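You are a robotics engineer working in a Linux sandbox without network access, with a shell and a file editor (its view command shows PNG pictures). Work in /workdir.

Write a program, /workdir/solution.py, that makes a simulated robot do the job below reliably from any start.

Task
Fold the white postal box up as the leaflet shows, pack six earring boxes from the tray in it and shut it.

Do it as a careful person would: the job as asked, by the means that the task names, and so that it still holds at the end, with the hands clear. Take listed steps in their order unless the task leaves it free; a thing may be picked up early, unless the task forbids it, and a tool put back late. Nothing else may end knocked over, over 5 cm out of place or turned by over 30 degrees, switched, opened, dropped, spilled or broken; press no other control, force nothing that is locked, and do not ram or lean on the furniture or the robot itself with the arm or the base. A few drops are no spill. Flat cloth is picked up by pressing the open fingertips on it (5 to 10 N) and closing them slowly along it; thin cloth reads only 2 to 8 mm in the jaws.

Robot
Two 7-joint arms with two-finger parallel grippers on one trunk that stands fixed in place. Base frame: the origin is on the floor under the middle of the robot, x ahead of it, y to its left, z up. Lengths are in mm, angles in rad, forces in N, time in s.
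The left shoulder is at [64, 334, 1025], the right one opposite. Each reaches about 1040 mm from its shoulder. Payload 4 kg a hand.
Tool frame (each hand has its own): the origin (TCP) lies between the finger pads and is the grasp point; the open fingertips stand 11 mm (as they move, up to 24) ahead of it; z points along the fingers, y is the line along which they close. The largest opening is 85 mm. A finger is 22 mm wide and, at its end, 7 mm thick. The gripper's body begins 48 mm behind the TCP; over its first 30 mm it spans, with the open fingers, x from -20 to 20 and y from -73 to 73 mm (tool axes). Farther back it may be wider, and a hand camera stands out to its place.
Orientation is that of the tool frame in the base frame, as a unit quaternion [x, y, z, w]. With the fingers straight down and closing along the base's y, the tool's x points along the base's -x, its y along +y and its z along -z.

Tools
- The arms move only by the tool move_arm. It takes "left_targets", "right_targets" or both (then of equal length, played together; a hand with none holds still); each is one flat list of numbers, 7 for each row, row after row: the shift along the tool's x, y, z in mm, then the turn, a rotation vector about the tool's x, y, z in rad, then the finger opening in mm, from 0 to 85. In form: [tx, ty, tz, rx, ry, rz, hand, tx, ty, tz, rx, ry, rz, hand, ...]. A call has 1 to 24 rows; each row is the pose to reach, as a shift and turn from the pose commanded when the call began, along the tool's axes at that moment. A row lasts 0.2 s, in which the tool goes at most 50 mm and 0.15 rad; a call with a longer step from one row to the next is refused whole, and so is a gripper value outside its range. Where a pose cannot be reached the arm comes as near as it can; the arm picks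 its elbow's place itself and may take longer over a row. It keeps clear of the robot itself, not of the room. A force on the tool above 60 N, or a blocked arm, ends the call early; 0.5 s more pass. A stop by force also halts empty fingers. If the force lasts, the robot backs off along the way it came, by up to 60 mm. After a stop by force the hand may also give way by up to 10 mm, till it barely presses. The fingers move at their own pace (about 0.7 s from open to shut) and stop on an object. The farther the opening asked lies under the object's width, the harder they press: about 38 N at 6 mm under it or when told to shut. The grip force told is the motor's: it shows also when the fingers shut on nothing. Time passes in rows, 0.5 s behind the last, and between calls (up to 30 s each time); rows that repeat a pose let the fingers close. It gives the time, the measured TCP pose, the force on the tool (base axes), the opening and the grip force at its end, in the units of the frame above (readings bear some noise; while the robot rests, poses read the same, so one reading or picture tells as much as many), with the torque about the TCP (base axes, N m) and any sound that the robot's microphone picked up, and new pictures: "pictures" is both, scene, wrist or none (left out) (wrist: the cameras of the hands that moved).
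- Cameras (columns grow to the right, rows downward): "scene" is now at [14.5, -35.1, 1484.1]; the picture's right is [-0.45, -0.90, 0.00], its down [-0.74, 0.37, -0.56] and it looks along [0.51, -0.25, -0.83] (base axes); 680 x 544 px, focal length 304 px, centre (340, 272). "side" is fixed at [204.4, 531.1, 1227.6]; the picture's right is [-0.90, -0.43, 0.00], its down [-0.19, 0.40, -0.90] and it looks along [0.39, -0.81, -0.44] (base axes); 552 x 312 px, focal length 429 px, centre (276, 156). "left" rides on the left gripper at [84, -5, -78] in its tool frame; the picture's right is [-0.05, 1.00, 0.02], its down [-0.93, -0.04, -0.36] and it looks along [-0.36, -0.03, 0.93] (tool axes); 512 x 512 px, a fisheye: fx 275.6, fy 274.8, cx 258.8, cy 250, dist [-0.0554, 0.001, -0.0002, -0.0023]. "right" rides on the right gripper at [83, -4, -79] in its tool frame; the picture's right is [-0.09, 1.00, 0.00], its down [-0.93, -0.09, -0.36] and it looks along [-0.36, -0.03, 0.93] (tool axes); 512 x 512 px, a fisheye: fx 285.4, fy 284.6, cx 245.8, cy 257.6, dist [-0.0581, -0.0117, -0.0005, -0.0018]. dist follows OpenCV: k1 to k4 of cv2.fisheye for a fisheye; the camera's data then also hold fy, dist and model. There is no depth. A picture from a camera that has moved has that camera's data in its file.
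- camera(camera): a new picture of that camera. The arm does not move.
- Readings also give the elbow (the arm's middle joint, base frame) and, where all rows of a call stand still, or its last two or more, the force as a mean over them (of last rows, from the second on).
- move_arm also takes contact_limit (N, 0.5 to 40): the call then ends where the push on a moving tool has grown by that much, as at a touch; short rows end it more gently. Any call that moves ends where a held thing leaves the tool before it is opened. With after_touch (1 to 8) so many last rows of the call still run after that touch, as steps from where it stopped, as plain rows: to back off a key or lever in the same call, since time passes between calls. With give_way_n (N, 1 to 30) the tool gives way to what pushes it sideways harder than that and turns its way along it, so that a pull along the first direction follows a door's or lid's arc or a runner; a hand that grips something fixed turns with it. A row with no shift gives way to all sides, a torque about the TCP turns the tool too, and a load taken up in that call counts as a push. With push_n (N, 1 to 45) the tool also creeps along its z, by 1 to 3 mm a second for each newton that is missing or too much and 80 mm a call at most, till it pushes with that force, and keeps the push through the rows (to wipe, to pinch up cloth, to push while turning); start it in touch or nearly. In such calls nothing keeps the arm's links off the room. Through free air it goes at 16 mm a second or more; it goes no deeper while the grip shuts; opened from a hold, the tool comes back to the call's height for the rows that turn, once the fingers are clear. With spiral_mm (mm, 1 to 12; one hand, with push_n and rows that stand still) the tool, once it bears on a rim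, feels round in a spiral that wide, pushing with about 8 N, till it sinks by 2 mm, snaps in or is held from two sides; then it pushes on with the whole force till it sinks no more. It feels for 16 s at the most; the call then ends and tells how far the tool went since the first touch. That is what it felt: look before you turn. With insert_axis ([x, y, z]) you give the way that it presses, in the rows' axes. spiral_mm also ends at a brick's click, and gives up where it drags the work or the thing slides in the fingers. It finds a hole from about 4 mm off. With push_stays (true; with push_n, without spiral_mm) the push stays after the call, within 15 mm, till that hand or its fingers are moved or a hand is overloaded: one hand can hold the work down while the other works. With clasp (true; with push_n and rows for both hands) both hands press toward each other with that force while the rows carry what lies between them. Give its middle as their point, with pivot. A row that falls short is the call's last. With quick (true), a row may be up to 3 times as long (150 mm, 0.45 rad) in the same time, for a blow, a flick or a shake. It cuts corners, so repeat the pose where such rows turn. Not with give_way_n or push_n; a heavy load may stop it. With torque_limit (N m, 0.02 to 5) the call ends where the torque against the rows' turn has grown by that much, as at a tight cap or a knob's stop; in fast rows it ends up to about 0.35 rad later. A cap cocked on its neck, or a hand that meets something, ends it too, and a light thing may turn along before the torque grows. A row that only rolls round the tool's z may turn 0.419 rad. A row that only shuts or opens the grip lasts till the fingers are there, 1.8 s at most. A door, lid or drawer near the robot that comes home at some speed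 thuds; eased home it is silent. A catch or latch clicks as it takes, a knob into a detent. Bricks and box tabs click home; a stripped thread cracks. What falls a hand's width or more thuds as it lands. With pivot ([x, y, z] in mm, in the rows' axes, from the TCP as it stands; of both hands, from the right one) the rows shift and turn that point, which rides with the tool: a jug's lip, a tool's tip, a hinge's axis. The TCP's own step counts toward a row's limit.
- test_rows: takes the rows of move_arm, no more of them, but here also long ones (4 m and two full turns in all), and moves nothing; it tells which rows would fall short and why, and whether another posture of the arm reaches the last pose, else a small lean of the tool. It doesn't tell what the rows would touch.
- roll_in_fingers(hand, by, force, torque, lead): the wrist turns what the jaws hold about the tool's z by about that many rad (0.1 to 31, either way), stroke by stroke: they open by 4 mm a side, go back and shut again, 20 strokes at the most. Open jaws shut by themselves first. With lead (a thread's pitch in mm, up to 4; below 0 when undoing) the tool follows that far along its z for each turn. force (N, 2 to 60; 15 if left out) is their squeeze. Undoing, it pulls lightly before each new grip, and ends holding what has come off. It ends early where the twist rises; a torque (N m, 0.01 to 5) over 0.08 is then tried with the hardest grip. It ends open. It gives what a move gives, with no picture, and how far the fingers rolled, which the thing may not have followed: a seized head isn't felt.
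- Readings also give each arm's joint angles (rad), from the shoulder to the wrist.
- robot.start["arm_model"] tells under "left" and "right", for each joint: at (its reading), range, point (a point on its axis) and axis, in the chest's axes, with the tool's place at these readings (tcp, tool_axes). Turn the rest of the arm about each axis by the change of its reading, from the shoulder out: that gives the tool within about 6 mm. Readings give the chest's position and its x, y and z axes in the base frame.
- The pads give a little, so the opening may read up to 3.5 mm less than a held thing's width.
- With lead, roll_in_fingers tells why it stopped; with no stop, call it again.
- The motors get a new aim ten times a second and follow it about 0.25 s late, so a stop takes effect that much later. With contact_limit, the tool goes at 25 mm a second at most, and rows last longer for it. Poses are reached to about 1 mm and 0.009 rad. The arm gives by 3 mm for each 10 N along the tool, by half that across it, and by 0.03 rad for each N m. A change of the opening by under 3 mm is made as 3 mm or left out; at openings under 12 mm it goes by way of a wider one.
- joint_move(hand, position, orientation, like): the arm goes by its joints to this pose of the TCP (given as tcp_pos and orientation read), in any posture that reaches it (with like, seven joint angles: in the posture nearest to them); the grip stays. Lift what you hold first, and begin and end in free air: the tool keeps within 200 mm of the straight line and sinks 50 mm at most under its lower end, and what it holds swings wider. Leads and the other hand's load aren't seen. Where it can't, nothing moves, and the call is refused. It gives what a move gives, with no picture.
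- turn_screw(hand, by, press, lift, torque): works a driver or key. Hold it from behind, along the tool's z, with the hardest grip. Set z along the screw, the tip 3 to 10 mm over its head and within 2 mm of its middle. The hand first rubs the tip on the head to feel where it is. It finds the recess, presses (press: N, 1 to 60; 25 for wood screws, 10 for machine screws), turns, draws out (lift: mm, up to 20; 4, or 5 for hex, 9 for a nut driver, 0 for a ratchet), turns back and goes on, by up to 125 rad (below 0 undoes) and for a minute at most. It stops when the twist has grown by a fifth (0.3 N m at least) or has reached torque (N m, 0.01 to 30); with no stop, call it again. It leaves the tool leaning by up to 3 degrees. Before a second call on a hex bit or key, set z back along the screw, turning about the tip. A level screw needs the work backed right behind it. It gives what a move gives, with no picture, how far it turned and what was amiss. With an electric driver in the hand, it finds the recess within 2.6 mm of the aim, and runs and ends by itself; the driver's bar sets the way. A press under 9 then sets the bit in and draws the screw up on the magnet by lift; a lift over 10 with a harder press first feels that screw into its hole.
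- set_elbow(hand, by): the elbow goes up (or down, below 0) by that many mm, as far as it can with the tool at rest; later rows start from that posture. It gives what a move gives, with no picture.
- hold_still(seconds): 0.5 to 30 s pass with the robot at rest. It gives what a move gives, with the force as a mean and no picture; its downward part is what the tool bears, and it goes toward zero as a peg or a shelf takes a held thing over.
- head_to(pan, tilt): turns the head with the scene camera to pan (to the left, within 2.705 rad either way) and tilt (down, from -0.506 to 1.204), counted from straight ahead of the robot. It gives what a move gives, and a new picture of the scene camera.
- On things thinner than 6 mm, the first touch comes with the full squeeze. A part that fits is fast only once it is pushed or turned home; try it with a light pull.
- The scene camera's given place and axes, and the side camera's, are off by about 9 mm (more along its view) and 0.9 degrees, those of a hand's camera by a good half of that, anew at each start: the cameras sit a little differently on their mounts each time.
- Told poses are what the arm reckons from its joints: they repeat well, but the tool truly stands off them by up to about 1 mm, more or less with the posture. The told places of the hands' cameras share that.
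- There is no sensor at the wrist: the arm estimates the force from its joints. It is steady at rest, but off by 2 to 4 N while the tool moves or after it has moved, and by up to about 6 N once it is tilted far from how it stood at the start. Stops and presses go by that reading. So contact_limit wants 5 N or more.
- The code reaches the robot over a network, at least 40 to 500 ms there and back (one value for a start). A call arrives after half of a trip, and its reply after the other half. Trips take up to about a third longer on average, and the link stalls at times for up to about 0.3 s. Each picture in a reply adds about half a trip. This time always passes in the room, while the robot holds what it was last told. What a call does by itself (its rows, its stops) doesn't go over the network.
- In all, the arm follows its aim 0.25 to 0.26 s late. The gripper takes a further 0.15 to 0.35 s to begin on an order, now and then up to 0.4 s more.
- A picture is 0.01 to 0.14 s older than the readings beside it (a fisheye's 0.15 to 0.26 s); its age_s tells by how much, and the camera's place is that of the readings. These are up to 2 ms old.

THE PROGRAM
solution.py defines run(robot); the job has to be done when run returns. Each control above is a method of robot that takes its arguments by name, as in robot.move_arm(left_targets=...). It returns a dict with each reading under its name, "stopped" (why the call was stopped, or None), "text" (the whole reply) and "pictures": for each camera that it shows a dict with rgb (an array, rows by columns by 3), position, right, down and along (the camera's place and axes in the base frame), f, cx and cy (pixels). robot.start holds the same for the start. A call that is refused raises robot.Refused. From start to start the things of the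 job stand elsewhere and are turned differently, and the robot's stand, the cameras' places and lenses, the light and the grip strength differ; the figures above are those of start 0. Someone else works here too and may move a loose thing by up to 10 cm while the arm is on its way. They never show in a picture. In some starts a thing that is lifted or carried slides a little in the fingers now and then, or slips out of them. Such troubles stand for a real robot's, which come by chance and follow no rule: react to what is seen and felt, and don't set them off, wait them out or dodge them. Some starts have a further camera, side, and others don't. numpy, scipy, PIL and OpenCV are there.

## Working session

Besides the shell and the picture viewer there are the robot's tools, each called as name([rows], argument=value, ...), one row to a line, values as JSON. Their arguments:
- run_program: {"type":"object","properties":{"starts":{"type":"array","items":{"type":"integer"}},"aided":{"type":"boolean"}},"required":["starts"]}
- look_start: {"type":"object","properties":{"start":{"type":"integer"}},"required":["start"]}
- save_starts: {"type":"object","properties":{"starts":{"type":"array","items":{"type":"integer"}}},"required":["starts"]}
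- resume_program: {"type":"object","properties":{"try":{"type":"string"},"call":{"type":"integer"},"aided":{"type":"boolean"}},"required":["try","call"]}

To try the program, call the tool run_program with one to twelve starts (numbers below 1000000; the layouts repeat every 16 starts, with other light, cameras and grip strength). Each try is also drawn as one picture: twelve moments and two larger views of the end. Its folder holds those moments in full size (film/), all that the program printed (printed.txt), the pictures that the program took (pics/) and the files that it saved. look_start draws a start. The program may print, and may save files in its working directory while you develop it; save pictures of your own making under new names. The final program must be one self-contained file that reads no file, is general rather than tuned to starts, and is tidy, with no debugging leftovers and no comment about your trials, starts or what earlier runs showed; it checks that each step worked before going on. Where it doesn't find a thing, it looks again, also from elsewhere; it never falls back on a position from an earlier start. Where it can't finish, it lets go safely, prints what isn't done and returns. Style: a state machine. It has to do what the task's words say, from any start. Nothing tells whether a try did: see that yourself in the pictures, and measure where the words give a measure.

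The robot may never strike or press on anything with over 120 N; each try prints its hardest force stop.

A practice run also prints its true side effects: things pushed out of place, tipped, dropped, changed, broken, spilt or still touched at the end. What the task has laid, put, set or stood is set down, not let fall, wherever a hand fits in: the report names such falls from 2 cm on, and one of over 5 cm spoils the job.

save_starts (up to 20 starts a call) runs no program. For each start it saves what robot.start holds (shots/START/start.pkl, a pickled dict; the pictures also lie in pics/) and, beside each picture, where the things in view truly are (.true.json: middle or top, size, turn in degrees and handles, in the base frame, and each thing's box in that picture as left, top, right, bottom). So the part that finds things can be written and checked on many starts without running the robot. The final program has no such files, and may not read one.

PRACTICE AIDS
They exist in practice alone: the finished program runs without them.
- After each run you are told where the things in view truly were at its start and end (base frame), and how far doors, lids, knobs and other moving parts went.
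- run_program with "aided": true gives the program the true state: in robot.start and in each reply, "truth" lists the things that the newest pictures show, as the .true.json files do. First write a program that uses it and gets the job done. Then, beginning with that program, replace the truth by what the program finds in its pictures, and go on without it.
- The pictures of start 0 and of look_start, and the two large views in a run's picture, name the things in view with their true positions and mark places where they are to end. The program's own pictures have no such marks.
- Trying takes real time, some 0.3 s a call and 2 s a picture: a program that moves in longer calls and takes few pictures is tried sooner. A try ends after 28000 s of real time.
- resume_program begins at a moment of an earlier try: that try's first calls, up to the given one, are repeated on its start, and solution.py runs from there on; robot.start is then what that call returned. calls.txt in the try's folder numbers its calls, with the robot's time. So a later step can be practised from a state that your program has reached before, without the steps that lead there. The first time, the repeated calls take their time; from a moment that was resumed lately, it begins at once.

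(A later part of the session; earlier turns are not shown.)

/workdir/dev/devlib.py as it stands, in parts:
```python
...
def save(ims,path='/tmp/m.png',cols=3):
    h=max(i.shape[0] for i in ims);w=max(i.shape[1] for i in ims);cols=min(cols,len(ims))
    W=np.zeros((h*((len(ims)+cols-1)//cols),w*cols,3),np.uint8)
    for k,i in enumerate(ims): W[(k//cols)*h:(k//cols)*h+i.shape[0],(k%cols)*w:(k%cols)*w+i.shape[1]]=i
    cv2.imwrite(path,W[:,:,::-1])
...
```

run_program(starts=[612,613,614,615,616,617,618,619])

```text
start 612: the program ran to its end; ended at 1200 s after 619 calls; force stops 0; side effects: none; picture: runs/096_start612/film.png
truly, at the start (base frame, mm): white postal box middle [459.0, -122.0, 732.0], turned 128.0 degrees; earring box middle [534.0, -319.0, 742.0], turned -163.0 degrees; white postal box inside top [458.0, -123.0, 733.0], turned 128.0 degrees; earring box middle [407.0, -384.0, 742.0], turned -134.0 degrees; earring box middle [482.0, -428.0, 742.0], turned 63.0 degrees; earring box middle [543.0, -392.0, 742.0], turned 170.0 degrees; earring box middle [420.0, -447.0, 742.0], turned 91.0 degrees; earring box middle [471.0, -351.0, 742.0], turned -38.0 degrees; white postal box front wall middle [528.0, -68.0, 732.0], turned to -0.0 degrees (shut 90.0, open 0.0); white postal box wall top middle [545.0, -54.0, 732.0], turned to -0.0 degrees (shut 90.0, open 0.0); white postal box inner wall middle [562.0, -41.0, 732.0], turned to 0.0 degrees (shut 90.0, open 0.0); white postal box left front ear middle [597.0, -153.0, 732.0], turned to 0.0 degrees (shut 90.0, open 0.0); white postal box left side middle [528.0, -209.0, 732.0], turned to 0.0 degrees (shut 90.0, open 0.0); white postal box right front ear middle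 [460.0, 19.0, 732.0], turned to 0.0 degrees (shut 90.0, open 0.0); white postal box right side middle [391.0, -36.0, 732.0], turned to 0.0 degrees (shut 90.0, open 0.0); white postal box back wall middle [391.0, -177.0, 732.0], turned to -0.0 degrees (shut 90.0, open 0.0)
truly, at the end (base frame, mm): white postal box middle [450.0, -125.0, 732.0], turned 1.0 degrees; earring box middle [397.0, -97.0, 741.0], turned -88.0 degrees; white postal box inside top [449.0, -123.0, 733.0], turned 1.0 degrees; earring box middle [499.0, -95.0, 741.0], turned -178.0 degrees; earring box middle [399.0, -142.0, 741.0], turned 1.0 degrees; earring box middle [499.0, -141.0, 741.0], turned 2.0 degrees; earring box middle [450.0, -149.0, 741.0], turned -88.0 degrees; earring box middle [450.0, -92.0, 741.0], turned -88.0 degrees; white postal box lid middle [449.0, -118.0, 768.0], turned to 93.8 degrees (shut 90.0, open 0.0); white postal box wall top middle [451.0, -191.0, 769.0], turned to 89.4 degrees (shut 90.0, open 0.0); white postal box lid flap middle [451.0, -183.0, 753.0], turned to 85.4 degrees (shut 90.0, open 0.0); white postal box inner wall middle [451.0, -187.0, 751.0], turned to 89.5 degrees (shut 90.0, open 0.0); white postal box front wall middle [451.0, -194.0, 750.0], turned to 89.2 degrees (shut 90.0, open 0.0); white postal box right lid wing middle [535.0, -118.0, 754.0], turned to 95.2 degrees (shut 90.0, open 0.0); white postal box back wall middle [448.0, -55.0, 750.0], turned to 86.8 degrees (shut 90.0, open 0.0); white postal box left lid wing middle [364.0, -122.0, 754.0], turned to 96.2 degrees (shut 90.0, open 0.0)
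truly, parts that move: white postal box front wall turns from 90 (shut) to 0 (open) degrees: -0 at the start, -0 to 91.7 on the way, 89.2 at the end; white postal box wall top turns from 90 (shut) to 0 (open) degrees: -0 at the start, -0 to 99.2 on the way, 89.4 at the end; white postal box inner wall turns from 90 (shut) to 0 (open) degrees: 0 at the start, 0 to 108.6 on the way, 89.5 at the end; white postal box left front ear turns from 90 (shut) to 0 (open) degrees: 0 at the start, -68.9 to 163.3 on the way, 89.5 at the end; white postal box left side turns from 90 (shut) to 0 (open) degrees: 0 at the start, 0 to 157.3 on the way, 90.3 at the end; white postal box right front ear turns from 90 (shut) to 0 (open) degrees: 0 at the start, -70.2 to 162.8 on the way, 89.5 at the end; white postal box right side turns from 90 (shut) to 0 (open) degrees: 0 at the start, 0 to 157.7 on the way, 92 at the end; white postal box back wall turns from 90 (shut) to 0 (open) degrees: -0 at the start, -0.3 to 91.3 on the way, 86.8 at the end
The box is folded, packed with six earring boxes and shut.

start 613: the program ran to its end; ended at 1258 s after 587 calls; force stops 0; side effects: none; picture: runs/096_start613/film.png
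truly, at the start (base frame, mm): white postal box middle [524.0, -84.0, 734.0], turned -100.0 degrees; earring box middle [657.0, -356.0, 745.0], turned -78.0 degrees; white postal box inside top [526.0, -85.0, 736.0], turned -100.0 degrees; earring box middle [650.0, -285.0, 745.0], turned 166.0 degrees; earring box middle [580.0, -302.0, 745.0], turned -144.0 degrees; earring box middle [508.0, -340.0, 745.0], turned -140.0 degrees; earring box middle [583.0, -395.0, 745.0], turned 169.0 degrees; earring box middle [526.0, -401.0, 745.0], turned -113.0 degrees; white postal box inner wall middle [395.0, -62.0, 734.0], turned to 0.0 degrees (shut 90.0, open 0.0); white postal box wall top middle [416.0, -66.0, 734.0], turned to -0.0 degrees (shut 90.0, open 0.0); white postal box left front ear middle [455.0, 39.0, 734.0], turned to 0.0 degrees (shut 90.0, open 0.0); white postal box front wall middle [437.0, -69.0, 734.0], turned to -0.0 degrees (shut 90.0, open 0.0); white postal box left side middle [542.0, 24.0, 734.0], turned to 0.0 degrees (shut 90.0, open 0.0); white postal box right front ear middle [418.0, -178.0, 734.0], turned to 0.0 degrees (shut 90.0, open 0.0); white postal box right side middle [505.0, -193.0, 734.0], turned to 0.0 degrees (shut 90.0, open 0.0); white postal box left back ear middle [628.0, 9.0, 734.0], turned to 0.0 degrees (shut 90.0, open 0.0)
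truly, at the end (base frame, mm): white postal box middle [461.0, -80.0, 734.0], turned -1.0 degrees; earring box middle [411.0, -53.0, 744.0], turned 179.0 degrees; white postal box inside top [461.0, -78.0, 736.0], turned -1.0 degrees; earring box middle [510.0, -53.0, 744.0], turned 89.0 degrees; earring box middle [410.0, -99.0, 744.0], turned 180.0 degrees; earring box middle [509.0, -100.0, 744.0], turned 179.0 degrees; earring box middle [462.0, -105.0, 744.0], turned 0.0 degrees; earring box middle [459.0, -49.0, 744.0], turned -91.0 degrees; white postal box lid middle [461.0, -73.0, 770.0], turned to 94.2 degrees (shut 90.0, open 0.0); white postal box wall top middle [460.0, -146.0, 771.0], turned to 90.2 degrees (shut 90.0, open 0.0); white postal box lid flap middle [460.0, -138.0, 754.0], turned to 85.2 degrees (shut 90.0, open 0.0); white postal box inner wall middle [460.0, -142.0, 753.0], turned to 88.7 degrees (shut 90.0, open 0.0); white postal box front wall middle [460.0, -149.0, 753.0], turned to 89.1 degrees (shut 90.0, open 0.0); white postal box right lid wing middle [547.0, -76.0, 756.0], turned to 95.6 degrees (shut 90.0, open 0.0); white postal box right front ear middle [529.0, -147.0, 753.0], turned to 89.4 degrees (shut 90.0, open 0.0); white postal box right side middle [553.0, -81.0, 753.0], turned to 89.3 degrees (shut 90.0, open 0.0)
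truly, parts that move: white postal box inner wall turns from 90 (shut) to 0 (open) degrees: 0 at the start, 0 to 100.3 on the way, 88.7 at the end; white postal box wall top turns from 90 (shut) to 0 (open) degrees: -0 at the start, -0 to 98.6 on the way, 90.2 at the end; white postal box left front ear turns from 90 (shut) to 0 (open) degrees: 0 at the start, -65.1 to 160.5 on the way, 89.5 at the end; white postal box front wall turns from 90 (shut) to 0 (open) degrees: -0 at the start, -0 to 91.6 on the way, 89.1 at the end; white postal box left side turns from 90 (shut) to 0 (open) degrees: 0 at the start, 0 to 156.2 on the way, 90.1 at the end; white postal box right front ear turns from 90 (shut) to 0 (open) degrees: 0 at the start, -27.9 to 159 on the way, 89.4 at the end; white postal box right side turns from 90 (shut) to 0 (open) degrees: 0 at the start, 0 to 146.3 on the way, 89.3 at the end; white postal box left back ear turns from 90 (shut) to 0 (open) degrees: 0 at the start, -65 to 171.9 on the way, 102.3 at the end
The box is folded, packed with six earring boxes and shut.

start 614: the program ran to its end; ended at 1164 s after 574 calls; force stops 0; side effects: none; picture: runs/096_start614/film.png
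truly, at the start (base frame, mm): white postal box middle [444.0, -15.0, 736.0], turned -102.0 degrees; earring box middle [650.0, -321.0, 747.0], turned -96.0 degrees; white postal box inside top [446.0, -16.0, 738.0], turned -102.0 degrees; earring box middle [577.0, -262.0, 747.0], turned -82.0 degrees; earring box middle [653.0, -251.0, 747.0], turned -142.0 degrees; earring box middle [497.0, -304.0, 747.0], turned 122.0 degrees; earring box middle [526.0, -367.0, 747.0], turned -119.0 degrees; earring box middle [594.0, -353.0, 747.0], turned 123.0 degrees; white postal box front wall middle [358.0, 3.0, 736.0], turned to -0.0 degrees (shut 90.0, open 0.0); white postal box wall top middle [337.0, 7.0, 736.0], turned to -0.0 degrees (shut 90.0, open 0.0); white postal box inner wall middle [316.0, 12.0, 736.0], turned to 0.0 degrees (shut 90.0, open 0.0); white postal box right front ear middle [335.0, -105.0, 736.0], turned to 0.0 degrees (shut 90.0, open 0.0); white postal box right side middle [422.0, -123.0, 736.0], turned to 0.0 degrees (shut 90.0, open 0.0); white postal box left front ear middle [380.0, 110.0, 736.0], turned to 0.0 degrees (shut 90.0, open 0.0); white postal box left side middle [467.0, 93.0, 736.0], turned to 0.0 degrees (shut 90.0, open 0.0); white postal box back wall middle [530.0, -33.0, 736.0], turned to -0.0 degrees (shut 90.0, open 0.0)
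truly, at the end (base frame, mm): white postal box middle [449.0, -94.0, 736.0], turned 0.0 degrees; earring box middle [399.0, -65.0, 746.0], turned -91.0 degrees; white postal box inside top [449.0, -92.0, 738.0], turned 0.0 degrees; earring box middle [499.0, -66.0, 746.0], turned -91.0 degrees; earring box middle [398.0, -110.0, 746.0], turned 89.0 degrees; earring box middle [497.0, -111.0, 746.0], turned 0.0 degrees; earring box middle [447.0, -116.0, 746.0], turned -1.0 degrees; earring box middle [447.0, -61.0, 746.0], turned 180.0 degrees; white postal box lid middle [449.0, -86.0, 773.0], turned to 93.3 degrees (shut 90.0, open 0.0); white postal box wall top middle [448.0, -160.0, 773.0], turned to 90.4 degrees (shut 90.0, open 0.0); white postal box back wall middle [449.0, -23.0, 755.0], turned to 86.4 degrees (shut 90.0, open 0.0); white postal box lid flap middle [448.0, -151.0, 760.0], turned to 85.6 degrees (shut 90.0, open 0.0); white postal box left lid wing middle [363.0, -88.0, 760.0], turned to 95.6 degrees (shut 90.0, open 0.0); white postal box right lid wing middle [534.0, -90.0, 760.0], turned to 95.4 degrees (shut 90.0, open 0.0); white postal box inner wall middle [448.0, -156.0, 755.0], turned to 88.6 degrees (shut 90.0, open 0.0); white postal box left back ear middle [379.0, -29.0, 754.0], turned to 93.9 degrees (shut 90.0, open 0.0)
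truly, parts that move: white postal box front wall turns from 90 (shut) to 0 (open) degrees: -0 at the start, -0 to 91.7 on the way, 89.2 at the end; white postal box wall top turns from 90 (shut) to 0 (open) degrees: -0 at the start, -0 to 98.7 on the way, 90.4 at the end; white postal box inner wall turns from 90 (shut) to 0 (open) degrees: 0 at the start, 0 to 108.6 on the way, 88.6 at the end; white postal box right front ear turns from 90 (shut) to 0 (open) degrees: 0 at the start, -71.4 to 165.1 on the way, 89.5 at the end; white postal box right side turns from 90 (shut) to 0 (open) degrees: 0 at the start, 0 to 158.1 on the way, 90.9 at the end; white postal box left front ear turns from 90 (shut) to 0 (open) degrees: 0 at the start, -60 to 159.2 on the way, 89.5 at the end; white postal box left side turns from 90 (shut) to 0 (open) degrees: 0 at the start, 0 to 154.6 on the way, 90.4 at the end; white postal box back wall turns from 90 (shut) to 0 (open) degrees: -0 at the start, -0.3 to 91.3 on the way, 86.4 at the end
The box is folded, packed with six earring boxes and shut.

start 615: the program ran to its end; ended at 1254 s after 584 calls; force stops 0; side effects: none; picture: runs/096_start615/film.png
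truly, at the start (base frame, mm): white postal box middle [608.0, -100.0, 734.0], turned 5.0 degrees; earring box middle [533.0, -395.0, 744.0], turned 91.0 degrees; white postal box inside top [607.0, -99.0, 735.0], turned 5.0 degrees; earring box middle [530.0, -317.0, 744.0], turned -156.0 degrees; earring box middle [598.0, -316.0, 744.0], turned -173.0 degrees; earring box middle [590.0, -392.0, 744.0], turned 79.0 degrees; earring box middle [684.0, -392.0, 744.0], turned 172.0 degrees; earring box middle [656.0, -300.0, 744.0], turned 166.0 degrees; white postal box left back ear middle [491.0, -23.0, 734.0], turned to 0.0 degrees (shut 90.0, open 0.0); white postal box back wall middle [600.0, -13.0, 734.0], turned to -0.0 degrees (shut 90.0, open 0.0); white postal box left lid wing middle [492.0, 63.0, 734.0], turned to 0.0 degrees (shut 90.0, open 0.0); white postal box lid middle [593.0, 69.0, 734.0], turned to -0.0 degrees (shut 90.0, open 0.0); white postal box left side middle [498.0, -110.0, 734.0], turned to 0.0 degrees (shut 90.0, open 0.0); tray middle [604.0, -344.0, 738.0], turned 90.0 degrees; white postal box right back ear middle [709.0, -4.0, 734.0], turned to 0.0 degrees (shut 90.0, open 0.0); white postal box lid flap middle [586.0, 147.0, 734.0], turned to 0.0 degrees (shut 90.0, open 0.0)
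truly, at the end (base frame, mm): white postal box middle [540.0, -44.0, 734.0], turned -11.0 degrees; earring box middle [496.0, -7.0, 743.0], turned 79.0 degrees; white postal box inside top [540.0, -42.0, 735.0], turned -11.0 degrees; earring box middle [595.0, -25.0, 743.0], turned 169.0 degrees; earring box middle [486.0, -50.0, 743.0], turned 79.0 degrees; earring box middle [586.0, -69.0, 743.0], turned -11.0 degrees; earring box middle [536.0, -67.0, 743.0], turned 169.0 degrees; earring box middle [545.0, -11.0, 743.0], turned -101.0 degrees; white postal box lid middle [541.0, -37.0, 771.0], turned to 92.6 degrees (shut 90.0, open 0.0); white postal box wall top middle [528.0, -109.0, 771.0], turned to 86.9 degrees (shut 90.0, open 0.0); white postal box lid flap middle [529.0, -101.0, 756.0], turned to 86.7 degrees (shut 90.0, open 0.0); white postal box inner wall middle [528.0, -105.0, 753.0], turned to 92.0 degrees (shut 90.0, open 0.0); white postal box right lid wing middle [625.0, -56.0, 757.0], turned to 93.5 degrees (shut 90.0, open 0.0); white postal box front wall middle [527.0, -112.0, 753.0], turned to 89.1 degrees (shut 90.0, open 0.0); white postal box right front ear middle [596.0, -121.0, 753.0], turned to 89.4 degrees (shut 90.0, open 0.0); white postal box right side middle [630.0, -61.0, 753.0], turned to 88.8 degrees (shut 90.0, open 0.0)
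truly, parts that move: white postal box left back ear turns from 90 (shut) to 0 (open) degrees: 0 at the start, -59.6 to 164.9 on the way, 97.2 at the end; white postal box back wall turns from 90 (shut) to 0 (open) degrees: -0 at the start, -0 to 91.1 on the way, 88 at the end; white postal box left lid wing turns from 90 (shut) to 0 (open) degrees: 0 at the start, 0 to 160.7 on the way, 96 at the end; white postal box lid turns from 90 (shut) to 0 (open) degrees: -0 at the start, -0 to 92.6 on the way, 92.6 at the end; white postal box left side turns from 90 (shut) to 0 (open) degrees: 0 at the start, 0 to 154.5 on the way, 90.2 at the end; white postal box right back ear turns from 90 (shut) to 0 (open) degrees: 0 at the start, -26.4 to 166.8 on the way, 98.6 at the end; white postal box lid flap turns from 90 (shut) to 0 (open) degrees: 0 at the start, 0 to 101.5 on the way, 86.7 at the end; white postal box left front ear turns from 90 (shut) to 0 (open) degrees: 0 at the start, -59.7 to 163.9 on the way, 89.5 at the end
The box is folded, packed with six earring boxes and shut.

start 616: the program ran to its end; ended at 1309 s after 608 calls; force stops 0; side effects: none; picture: runs/096_start616/film.png
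truly, at the start (base frame, mm): white postal box middle [513.0, -67.0, 735.0], turned -105.0 degrees; earring box middle [539.0, -295.0, 746.0], turned -64.0 degrees; white postal box inside top [515.0, -67.0, 737.0], turned -105.0 degrees; earring box middle [672.0, -381.0, 746.0], turned -88.0 degrees; earring box middle [608.0, -366.0, 746.0], turned 10.0 degrees; earring box middle [599.0, -297.0, 746.0], turned 29.0 degrees; earring box middle [692.0, -311.0, 746.0], turned -168.0 degrees; earring box middle [540.0, -363.0, 746.0], turned 76.0 degrees; white postal box left front ear middle [456.0, 62.0, 735.0], turned to 0.0 degrees (shut 90.0, open 0.0); white postal box left side middle [541.0, 40.0, 735.0], turned to 0.0 degrees (shut 90.0, open 0.0); white postal box front wall middle [428.0, -45.0, 735.0], turned to -0.0 degrees (shut 90.0, open 0.0); white postal box wall top middle [407.0, -39.0, 735.0], turned to -0.0 degrees (shut 90.0, open 0.0); white postal box inner wall middle [387.0, -34.0, 735.0], turned to 0.0 degrees (shut 90.0, open 0.0); white postal box left back ear middle [625.0, 17.0, 735.0], turned to 0.0 degrees (shut 90.0, open 0.0); white postal box back wall middle [598.0, -89.0, 735.0], turned to -0.0 degrees (shut 90.0, open 0.0); white postal box right front ear middle [400.0, -151.0, 735.0], turned to 0.0 degrees (shut 90.0, open 0.0)
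truly, at the end (base frame, mm): white postal box middle [460.0, -64.0, 735.0], turned -1.0 degrees; earring box middle [411.0, -36.0, 745.0], turned 179.0 degrees; white postal box inside top [460.0, -62.0, 737.0], turned -1.0 degrees; earring box middle [510.0, -37.0, 745.0], turned -2.0 degrees; earring box middle [410.0, -77.0, 745.0], turned -1.0 degrees; earring box middle [509.0, -82.0, 745.0], turned 89.0 degrees; earring box middle [459.0, -88.0, 745.0], turned -91.0 degrees; earring box middle [461.0, -32.0, 745.0], turned -91.0 degrees; white postal box lid middle [461.0, -57.0, 772.0], turned to 93.0 degrees (shut 90.0, open 0.0); white postal box wall top middle [459.0, -130.0, 772.0], turned to 88.6 degrees (shut 90.0, open 0.0); white postal box lid flap middle [460.0, -122.0, 757.0], turned to 86.3 degrees (shut 90.0, open 0.0); white postal box inner wall middle [459.0, -126.0, 754.0], turned to 90.3 degrees (shut 90.0, open 0.0); white postal box front wall middle [459.0, -133.0, 754.0], turned to 89.1 degrees (shut 90.0, open 0.0); white postal box left lid wing middle [375.0, -58.0, 758.0], turned to 96.2 degrees (shut 90.0, open 0.0); white postal box back wall middle [462.0, 6.0, 754.0], turned to 87.3 degrees (shut 90.0, open 0.0); white postal box right lid wing middle [546.0, -61.0, 758.0], turned to 96.3 degrees (shut 90.0, open 0.0)
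truly, parts that move: white postal box left front ear turns from 90 (shut) to 0 (open) degrees: 0 at the start, -65.5 to 159 on the way, 89.4 at the end; white postal box left side turns from 90 (shut) to 0 (open) degrees: 0 at the start, 0 to 156.2 on the way, 89.7 at the end; white postal box front wall turns from 90 (shut) to 0 (open) degrees: -0 at the start, -0 to 91.6 on the way, 89.1 at the end; white postal box wall top turns from 90 (shut) to 0 (open) degrees: -0 at the start, -0 to 98.6 on the way, 88.6 at the end; white postal box inner wall turns from 90 (shut) to 0 (open) degrees: 0 at the start, 0 to 102.7 on the way, 90.3 at the end; white postal box left back ear turns from 90 (shut) to 0 (open) degrees: 0 at the start, -65.4 to 168.9 on the way, 100.1 at the end; white postal box back wall turns from 90 (shut) to 0 (open) degrees: -0 at the start, -0.1 to 91.2 on the way, 87.3 at the end; white postal box right front ear turns from 90 (shut) to 0 (open) degrees: 0 at the start, -28.6 to 156.4 on the way, 89.4 at the end
The box is folded, packed with six earring boxes and shut.

start 617: the program ran to its end; ended at 1222 s after 581 calls; force stops 0; side effects: none; picture: runs/096_start617/film.png
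truly, at the start (base frame, mm): white postal box middle [399.0, -124.0, 739.0], turned -85.0 degrees; earring box middle [609.0, -400.0, 749.0], turned -91.0 degrees; white postal box inside top [401.0, -124.0, 740.0], turned -85.0 degrees; earring box middle [536.0, -335.0, 749.0], turned -132.0 degrees; earring box middle [605.0, -335.0, 749.0], turned 27.0 degrees; earring box middle [534.0, -401.0, 749.0], turned -85.0 degrees; earring box middle [455.0, -336.0, 749.0], turned -53.0 degrees; earring box middle [473.0, -401.0, 749.0], turned -110.0 degrees; white postal box back wall middle [487.0, -117.0, 739.0], turned to -0.0 degrees (shut 90.0, open 0.0); white postal box left back ear middle [477.0, -8.0, 739.0], turned to 0.0 degrees (shut 90.0, open 0.0); white postal box left side middle [390.0, -15.0, 739.0], turned to 0.0 degrees (shut 90.0, open 0.0); white postal box lid middle [569.0, -110.0, 739.0], turned to -0.0 degrees (shut 90.0, open 0.0); white postal box left lid wing middle [563.0, -9.0, 739.0], turned to 0.0 degrees (shut 90.0, open 0.0); white postal box front wall middle [312.0, -132.0, 739.0], turned to -0.0 degrees (shut 90.0, open 0.0); white postal box right back ear middle [495.0, -226.0, 739.0], turned to 0.0 degrees (shut 90.0, open 0.0); white postal box left front ear middle [302.0, -22.0, 739.0], turned to 0.0 degrees (shut 90.0, open 0.0)
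truly, at the end (base frame, mm): white postal box middle [451.0, -100.0, 739.0], turned 0.0 degrees; earring box middle [400.0, -72.0, 748.0], turned 0.0 degrees; white postal box inside top [451.0, -98.0, 740.0], turned 0.0 degrees; earring box middle [500.0, -70.0, 748.0], turned -180.0 degrees; earring box middle [400.0, -117.0, 748.0], turned -90.0 degrees; earring box middle [500.0, -116.0, 748.0], turned -180.0 degrees; earring box middle [452.0, -124.0, 748.0], turned 0.0 degrees; earring box middle [450.0, -68.0, 748.0], turned -90.0 degrees; white postal box lid middle [451.0, -92.0, 777.0], turned to 92.8 degrees (shut 90.0, open 0.0); white postal box wall top middle [451.0, -166.0, 776.0], turned to 88.6 degrees (shut 90.0, open 0.0); white postal box lid flap middle [451.0, -157.0, 764.0], turned to 85.8 degrees (shut 90.0, open 0.0); white postal box right lid wing middle [537.0, -95.0, 763.0], turned to 96.1 degrees (shut 90.0, open 0.0); white postal box inner wall middle [451.0, -162.0, 758.0], turned to 90.3 degrees (shut 90.0, open 0.0); white postal box front wall middle [451.0, -169.0, 757.0], turned to 89.1 degrees (shut 90.0, open 0.0); white postal box right side middle [543.0, -99.0, 757.0], turned to 88.9 degrees (shut 90.0, open 0.0); white postal box right front ear middle [520.0, -165.0, 757.0], turned to 89.4 degrees (shut 90.0, open 0.0)
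truly, parts that move: white postal box back wall turns from 90 (shut) to 0 (open) degrees: -0 at the start, -0.2 to 91.2 on the way, 86.6 at the end; white postal box left back ear turns from 90 (shut) to 0 (open) degrees: 0 at the start, -69 to 171.7 on the way, 102.1 at the end; white postal box left side turns from 90 (shut) to 0 (open) degrees: 0 at the start, 0 to 157.4 on the way, 90.3 at the end; white postal box lid turns from 90 (shut) to 0 (open) degrees: -0 at the start, -0 to 92.8 on the way, 92.8 at the end; white postal box left lid wing turns from 90 (shut) to 0 (open) degrees: 0 at the start, 0 to 160.1 on the way, 95.6 at the end; white postal box front wall turns from 90 (shut) to 0 (open) degrees: -0 at the start, -0 to 91.6 on the way, 89.1 at the end; white postal box right back ear turns from 90 (shut) to 0 (open) degrees: 0 at the start, -35.6 to 163.4 on the way, 96.9 at the end; white postal box left front ear turns from 90 (shut) to 0 (open) degrees: 0 at the start, -69.1 to 159 on the way, 89.5 at the end
The box is folded, packed with six earring boxes and shut.

start 618: the program ran to its end; ended at 1232 s after 669 calls; force stops 0; side effects: none; picture: runs/096_start618/film.png
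truly, at the start (base frame, mm): white postal box middle [464.0, -1.0, 736.0], turned -97.0 degrees; earring box middle [616.0, -268.0, 746.0], turned 30.0 degrees; white postal box inside top [465.0, -1.0, 737.0], turned -97.0 degrees; earring box middle [453.0, -209.0, 746.0], turned -98.0 degrees; earring box middle [524.0, -275.0, 746.0], turned -109.0 degrees; earring box middle [456.0, -270.0, 746.0], turned 163.0 degrees; earring box middle [545.0, -211.0, 746.0], turned 162.0 degrees; earring box middle [621.0, -201.0, 746.0], turned 23.0 degrees; white postal box front wall middle [376.0, 10.0, 736.0], turned to -0.0 degrees (shut 90.0, open 0.0); white postal box wall top middle [355.0, 12.0, 736.0], turned to -0.0 degrees (shut 90.0, open 0.0); white postal box inner wall middle [333.0, 15.0, 736.0], turned to 0.0 degrees (shut 90.0, open 0.0); white postal box left front ear middle [389.0, 119.0, 736.0], turned to 0.0 degrees (shut 90.0, open 0.0); white postal box right front ear middle [362.0, -99.0, 736.0], turned to 0.0 degrees (shut 90.0, open 0.0); white postal box left side middle [477.0, 108.0, 736.0], turned to 0.0 degrees (shut 90.0, open 0.0); white postal box right side middle [450.0, -111.0, 736.0], turned to 0.0 degrees (shut 90.0, open 0.0); white postal box back wall middle [551.0, -12.0, 736.0], turned to -0.0 degrees (shut 90.0, open 0.0)
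truly, at the end (base frame, mm): white postal box middle [451.0, -37.0, 736.0], turned 0.0 degrees; earring box middle [400.0, -10.0, 745.0], turned 90.0 degrees; white postal box inside top [451.0, -35.0, 737.0], turned 0.0 degrees; earring box middle [502.0, -8.0, 745.0], turned -90.0 degrees; earring box middle [402.0, -53.0, 745.0], turned -90.0 degrees; earring box middle [501.0, -55.0, 745.0], turned -91.0 degrees; earring box middle [451.0, -62.0, 745.0], turned 1.0 degrees; earring box middle [450.0, -5.0, 745.0], turned 180.0 degrees; white postal box lid middle [451.0, -30.0, 773.0], turned to 92.8 degrees (shut 90.0, open 0.0); white postal box wall top middle [451.0, -103.0, 773.0], turned to 86.3 degrees (shut 90.0, open 0.0); white postal box lid flap middle [451.0, -95.0, 759.0], turned to 86.3 degrees (shut 90.0, open 0.0); white postal box left lid wing middle [366.0, -32.0, 760.0], turned to 96.6 degrees (shut 90.0, open 0.0); white postal box inner wall middle [451.0, -99.0, 755.0], turned to 92.5 degrees (shut 90.0, open 0.0); white postal box front wall middle [451.0, -106.0, 755.0], turned to 89.1 degrees (shut 90.0, open 0.0); white postal box left front ear middle [382.0, -103.0, 754.0], turned to 89.5 degrees (shut 90.0, open 0.0); white postal box left side middle [360.0, -37.0, 755.0], turned to 90.2 degrees (shut 90.0, open 0.0)
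truly, parts that move: white postal box front wall turns from 90 (shut) to 0 (open) degrees: -0 at the start, -0 to 91.6 on the way, 89.1 at the end; white postal box wall top turns from 90 (shut) to 0 (open) degrees: -0 at the start, -0 to 98.6 on the way, 86.3 at the end; white postal box inner wall turns from 90 (shut) to 0 (open) degrees: 0 at the start, 0 to 104.5 on the way, 92.5 at the end; white postal box left front ear turns from 90 (shut) to 0 (open) degrees: 0 at the start, -68.4 to 163.9 on the way, 89.5 at the end; white postal box right front ear turns from 90 (shut) to 0 (open) degrees: 0 at the start, -31.8 to 155.9 on the way, 89.4 at the end; white postal box left side turns from 90 (shut) to 0 (open) degrees: 0 at the start, 0 to 157.2 on the way, 90.2 at the end; white postal box right side turns from 90 (shut) to 0 (open) degrees: 0 at the start, 0 to 147.2 on the way, 88.6 at the end; white postal box back wall turns from 90 (shut) to 0 (open) degrees: -0 at the start, -0.1 to 91.1 on the way, 88.2 at the end
pick_case: the earring box is not between the fingers
place_case: the earring box has slipped out
The box is folded, packed with six earring boxes and shut.

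start 619: the program ran to its end; ended at 1131 s after 604 calls; force stops 0; side effects: none; picture: runs/096_start619/film.png
truly, at the start (base frame, mm): white postal box middle [438.0, -64.0, 737.0], turned -100.0 degrees; earring box middle [524.0, -306.0, 747.0], turned 114.0 degrees; white postal box inside top [440.0, -64.0, 738.0], turned -100.0 degrees; earring box middle [584.0, -312.0, 747.0], turned 103.0 degrees; earring box middle [441.0, -307.0, 747.0], turned -178.0 degrees; earring box middle [519.0, -384.0, 747.0], turned 54.0 degrees; earring box middle [454.0, -374.0, 747.0], turned -73.0 degrees; earring box middle [591.0, -388.0, 747.0], turned -140.0 degrees; white postal box front wall middle [351.0, -48.0, 737.0], turned to -0.0 degrees (shut 90.0, open 0.0); white postal box wall top middle [330.0, -45.0, 737.0], turned to -0.0 degrees (shut 90.0, open 0.0); white postal box inner wall middle [309.0, -41.0, 737.0], turned to 0.0 degrees (shut 90.0, open 0.0); white postal box left front ear middle [370.0, 60.0, 737.0], turned to 0.0 degrees (shut 90.0, open 0.0); white postal box left side middle [457.0, 44.0, 737.0], turned to 0.0 degrees (shut 90.0, open 0.0); white postal box right front ear middle [331.0, -156.0, 737.0], turned to 0.0 degrees (shut 90.0, open 0.0); white postal box right side middle [418.0, -172.0, 737.0], turned to 0.0 degrees (shut 90.0, open 0.0); white postal box back wall middle [524.0, -79.0, 737.0], turned to -0.0 degrees (shut 90.0, open 0.0)
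truly, at the end (base frame, mm): white postal box middle [451.0, -92.0, 737.0], turned 0.0 degrees; earring box middle [401.0, -64.0, 746.0], turned 90.0 degrees; white postal box inside top [451.0, -91.0, 738.0], turned 0.0 degrees; earring box middle [500.0, -64.0, 746.0], turned -91.0 degrees; earring box middle [399.0, -110.0, 746.0], turned 179.0 degrees; earring box middle [500.0, -109.0, 746.0], turned 90.0 degrees; earring box middle [451.0, -118.0, 746.0], turned -179.0 degrees; earring box middle [449.0, -61.0, 746.0], turned 90.0 degrees; white postal box lid middle [451.0, -86.0, 774.0], turned to 93.0 degrees (shut 90.0, open 0.0); white postal box wall top middle [451.0, -159.0, 774.0], turned to 89.8 degrees (shut 90.0, open 0.0); white postal box lid flap middle [451.0, -150.0, 759.0], turned to 86.2 degrees (shut 90.0, open 0.0); white postal box left lid wing middle [365.0, -88.0, 760.0], turned to 95.4 degrees (shut 90.0, open 0.0); white postal box inner wall middle [451.0, -155.0, 756.0], turned to 89.1 degrees (shut 90.0, open 0.0); white postal box front wall middle [451.0, -162.0, 756.0], turned to 89.1 degrees (shut 90.0, open 0.0); white postal box left side middle [359.0, -92.0, 756.0], turned to 90.1 degrees (shut 90.0, open 0.0); white postal box left front ear middle [382.0, -158.0, 755.0], turned to 89.5 degrees (shut 90.0, open 0.0)
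truly, parts that move: white postal box front wall turns from 90 (shut) to 0 (open) degrees: -0 at the start, -0 to 91.6 on the way, 89.1 at the end; white postal box wall top turns from 90 (shut) to 0 (open) degrees: -0 at the start, -0 to 98.6 on the way, 89.8 at the end; white postal box inner wall turns from 90 (shut) to 0 (open) degrees: 0 at the start, 0 to 99.4 on the way, 89.1 at the end; white postal box left front ear turns from 90 (shut) to 0 (open) degrees: 0 at the start, -66.2 to 160.1 on the way, 89.5 at the end; white postal box left side turns from 90 (shut) to 0 (open) degrees: 0 at the start, 0 to 156.5 on the way, 90.1 at the end; white postal box right front ear turns from 90 (shut) to 0 (open) degrees: 0 at the start, -34.8 to 157 on the way, 89.4 at the end; white postal box right side turns from 90 (shut) to 0 (open) degrees: 0 at the start, 0 to 147.9 on the way, 88.9 at the end; white postal box back wall turns from 90 (shut) to 0 (open) degrees: -0 at the start, -0.2 to 91.2 on the way, 89.7 at the end
pick_case: the earring box has moved
The box is folded, packed with six earring boxes and shut.
```

```bash
cd /tmp; python3 - <<'E'
import glob
from PIL import Image, ImageDraw
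runs=sorted(glob.glob('/workdir/runs/09[56]_*'))
W=Image.new('RGB',(4*380,4*300))
for i,r in enumerate(runs):
    f=max(glob.glob(r+'/pics/*_right.png'),key=lambda p:int(p.split('/')[-1].split('_')[0]))
    im=Image.open(f).convert('RGB').crop((20,10,492,382)).resize((380,300))
    ImageDraw.Draw(im).text((4,4),r[-3:],fill='yellow')
    W.paste(im,(380*(i%4),300*(i//4)))
W.save('/tmp/m.png')
E
cd /workdir; md5sum solution.py dev/final_v3.txt runs/09[56]_*/solution.py | awk '{print $1}' | sort | uniq -c; head -3 runs/096_start618/calls.txt | cut -c1-200; grep -il "blocked\|thud" runs/09[56]_*/calls.txt runs/09[56]_*/printed.txt; grep -v "The box is folded" runs/09[56]_*/printed.txt
```

```text
     18 616c6c243218d478ccb44c6d249916b3
1 5.4 s move_arm
2 7.4 s move_arm
3 8.7 s head_to
runs/095_start607/printed.txt:fold_near_wing: the left wing stands at 2 degrees
runs/095_start607/printed.txt:pick_case: the earring box is not between the fingers
runs/095_start608/printed.txt:pick_case: the earring box has moved
runs/096_start618/printed.txt:pick_case: the earring box is not between the fingers
runs/096_start618/printed.txt:place_case: the earring box has slipped out
runs/096_start619/printed.txt:pick_case: the earring box has moved
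```

View /tmp/m.png

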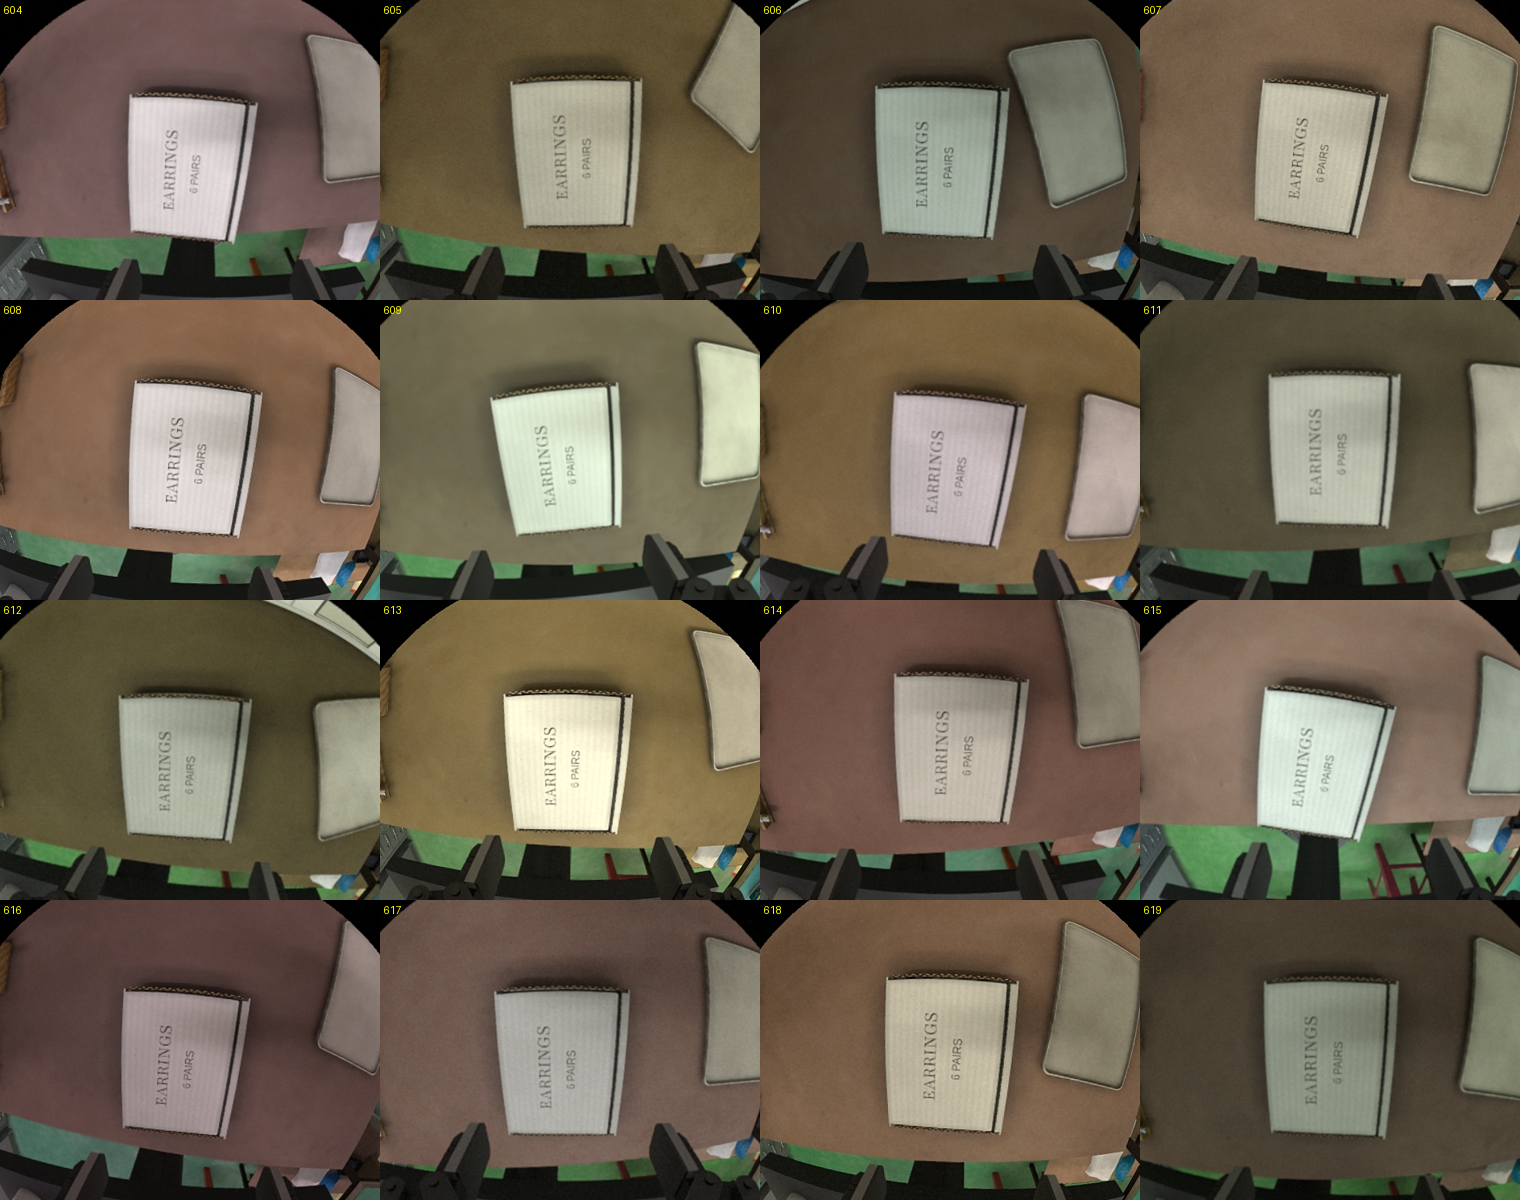

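View /workdir/runs/096_start618/film.png

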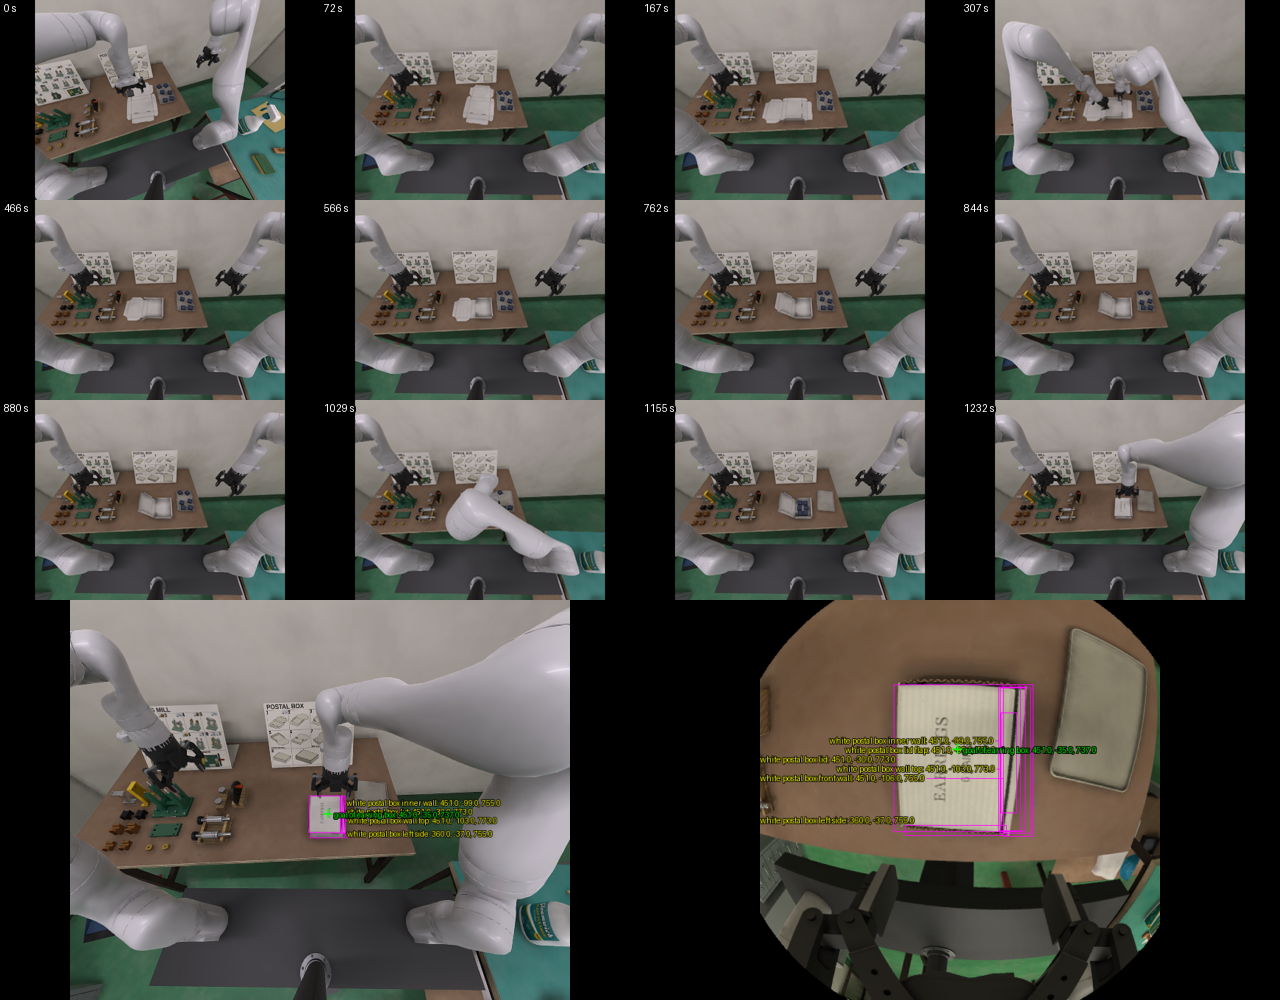

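```bash
cd /workdir/runs/096_start618; grep -E "head_to" calls.txt | tail -7; ls pics/*.png | sed 's#pics/##' | sort -n | awk -F_ '$1>480' | tr '\n' ' '; cd /tmp; python3 - <<'E'
import glob
from PIL import Image, ImageDraw
P=sorted(glob.glob('/workdir/runs/096_start618/pics/*.png'),key=lambda p:int(p.split('/')[-1].split('_')[0]))
runs=[i for i in range(4,len(P)-3) if all('scene' in p for p in P[i-4:i]) and 'right' in P[i]]
i=runs[-1]; prev=[p for p in P[:i] if 'right' in p][-2]
W=Image.new('RGB',(3*480,400))
for k,f in enumerate([prev,P[i],P[i+1]]):
    im=Image.open(f).convert('RGB').crop((16,10,496,410)); ImageDraw.Draw(im).text((4,4),f.split('/')[-1],fill='yellow'); W.paste(im,(480*k,0))
W.save('/tmp/m.png')
E
```

```text
329 685.7 s head_to
358 762.5 s head_to
381 812.2 s head_to
403 842.6 s head_to
426 875.5 s head_to
429 879.0 s head_to
635 1154.0 s head_to
482_right.png 485_right.png 488_right.png 491_right.png 494_right.png 497_right.png 500_right.png 505_right.png 516_right.png 528_right.png 531_right.png 536_right.png 547_right.png 559_right.png 562_right.png 567_right.png 577_right.png 592_right.png 595_right.png 600_right.png 610_right.png 621_right.png 624_right.png 629_right.png 642_right.png 653_right.png 656_right.png 661_right.png 670_right.png 683_right.png 685_scene.png 687_scene.png 690_right.png 694_right.png 717_scene.png 720_right.png 
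```

View /tmp/m.png

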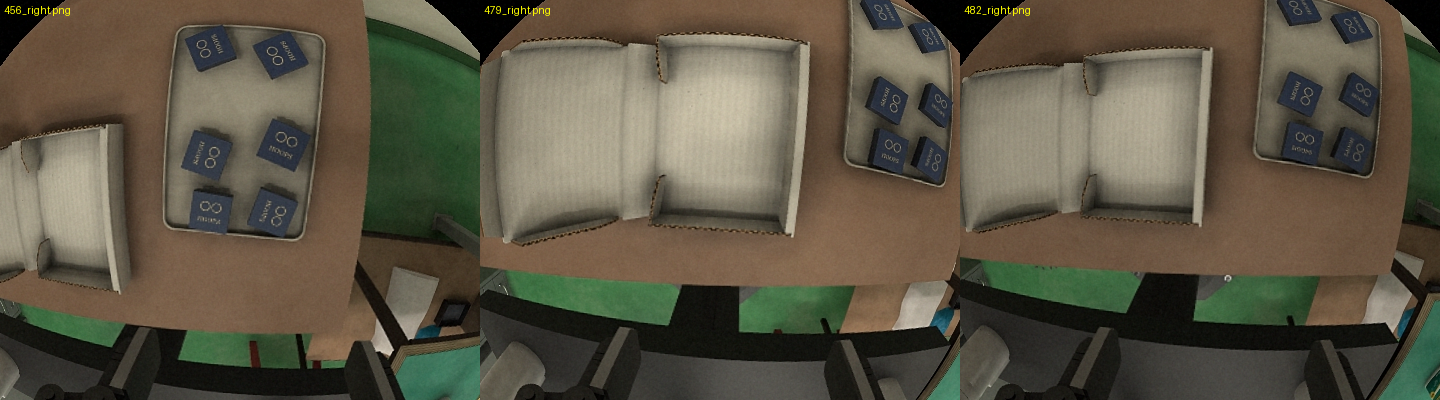

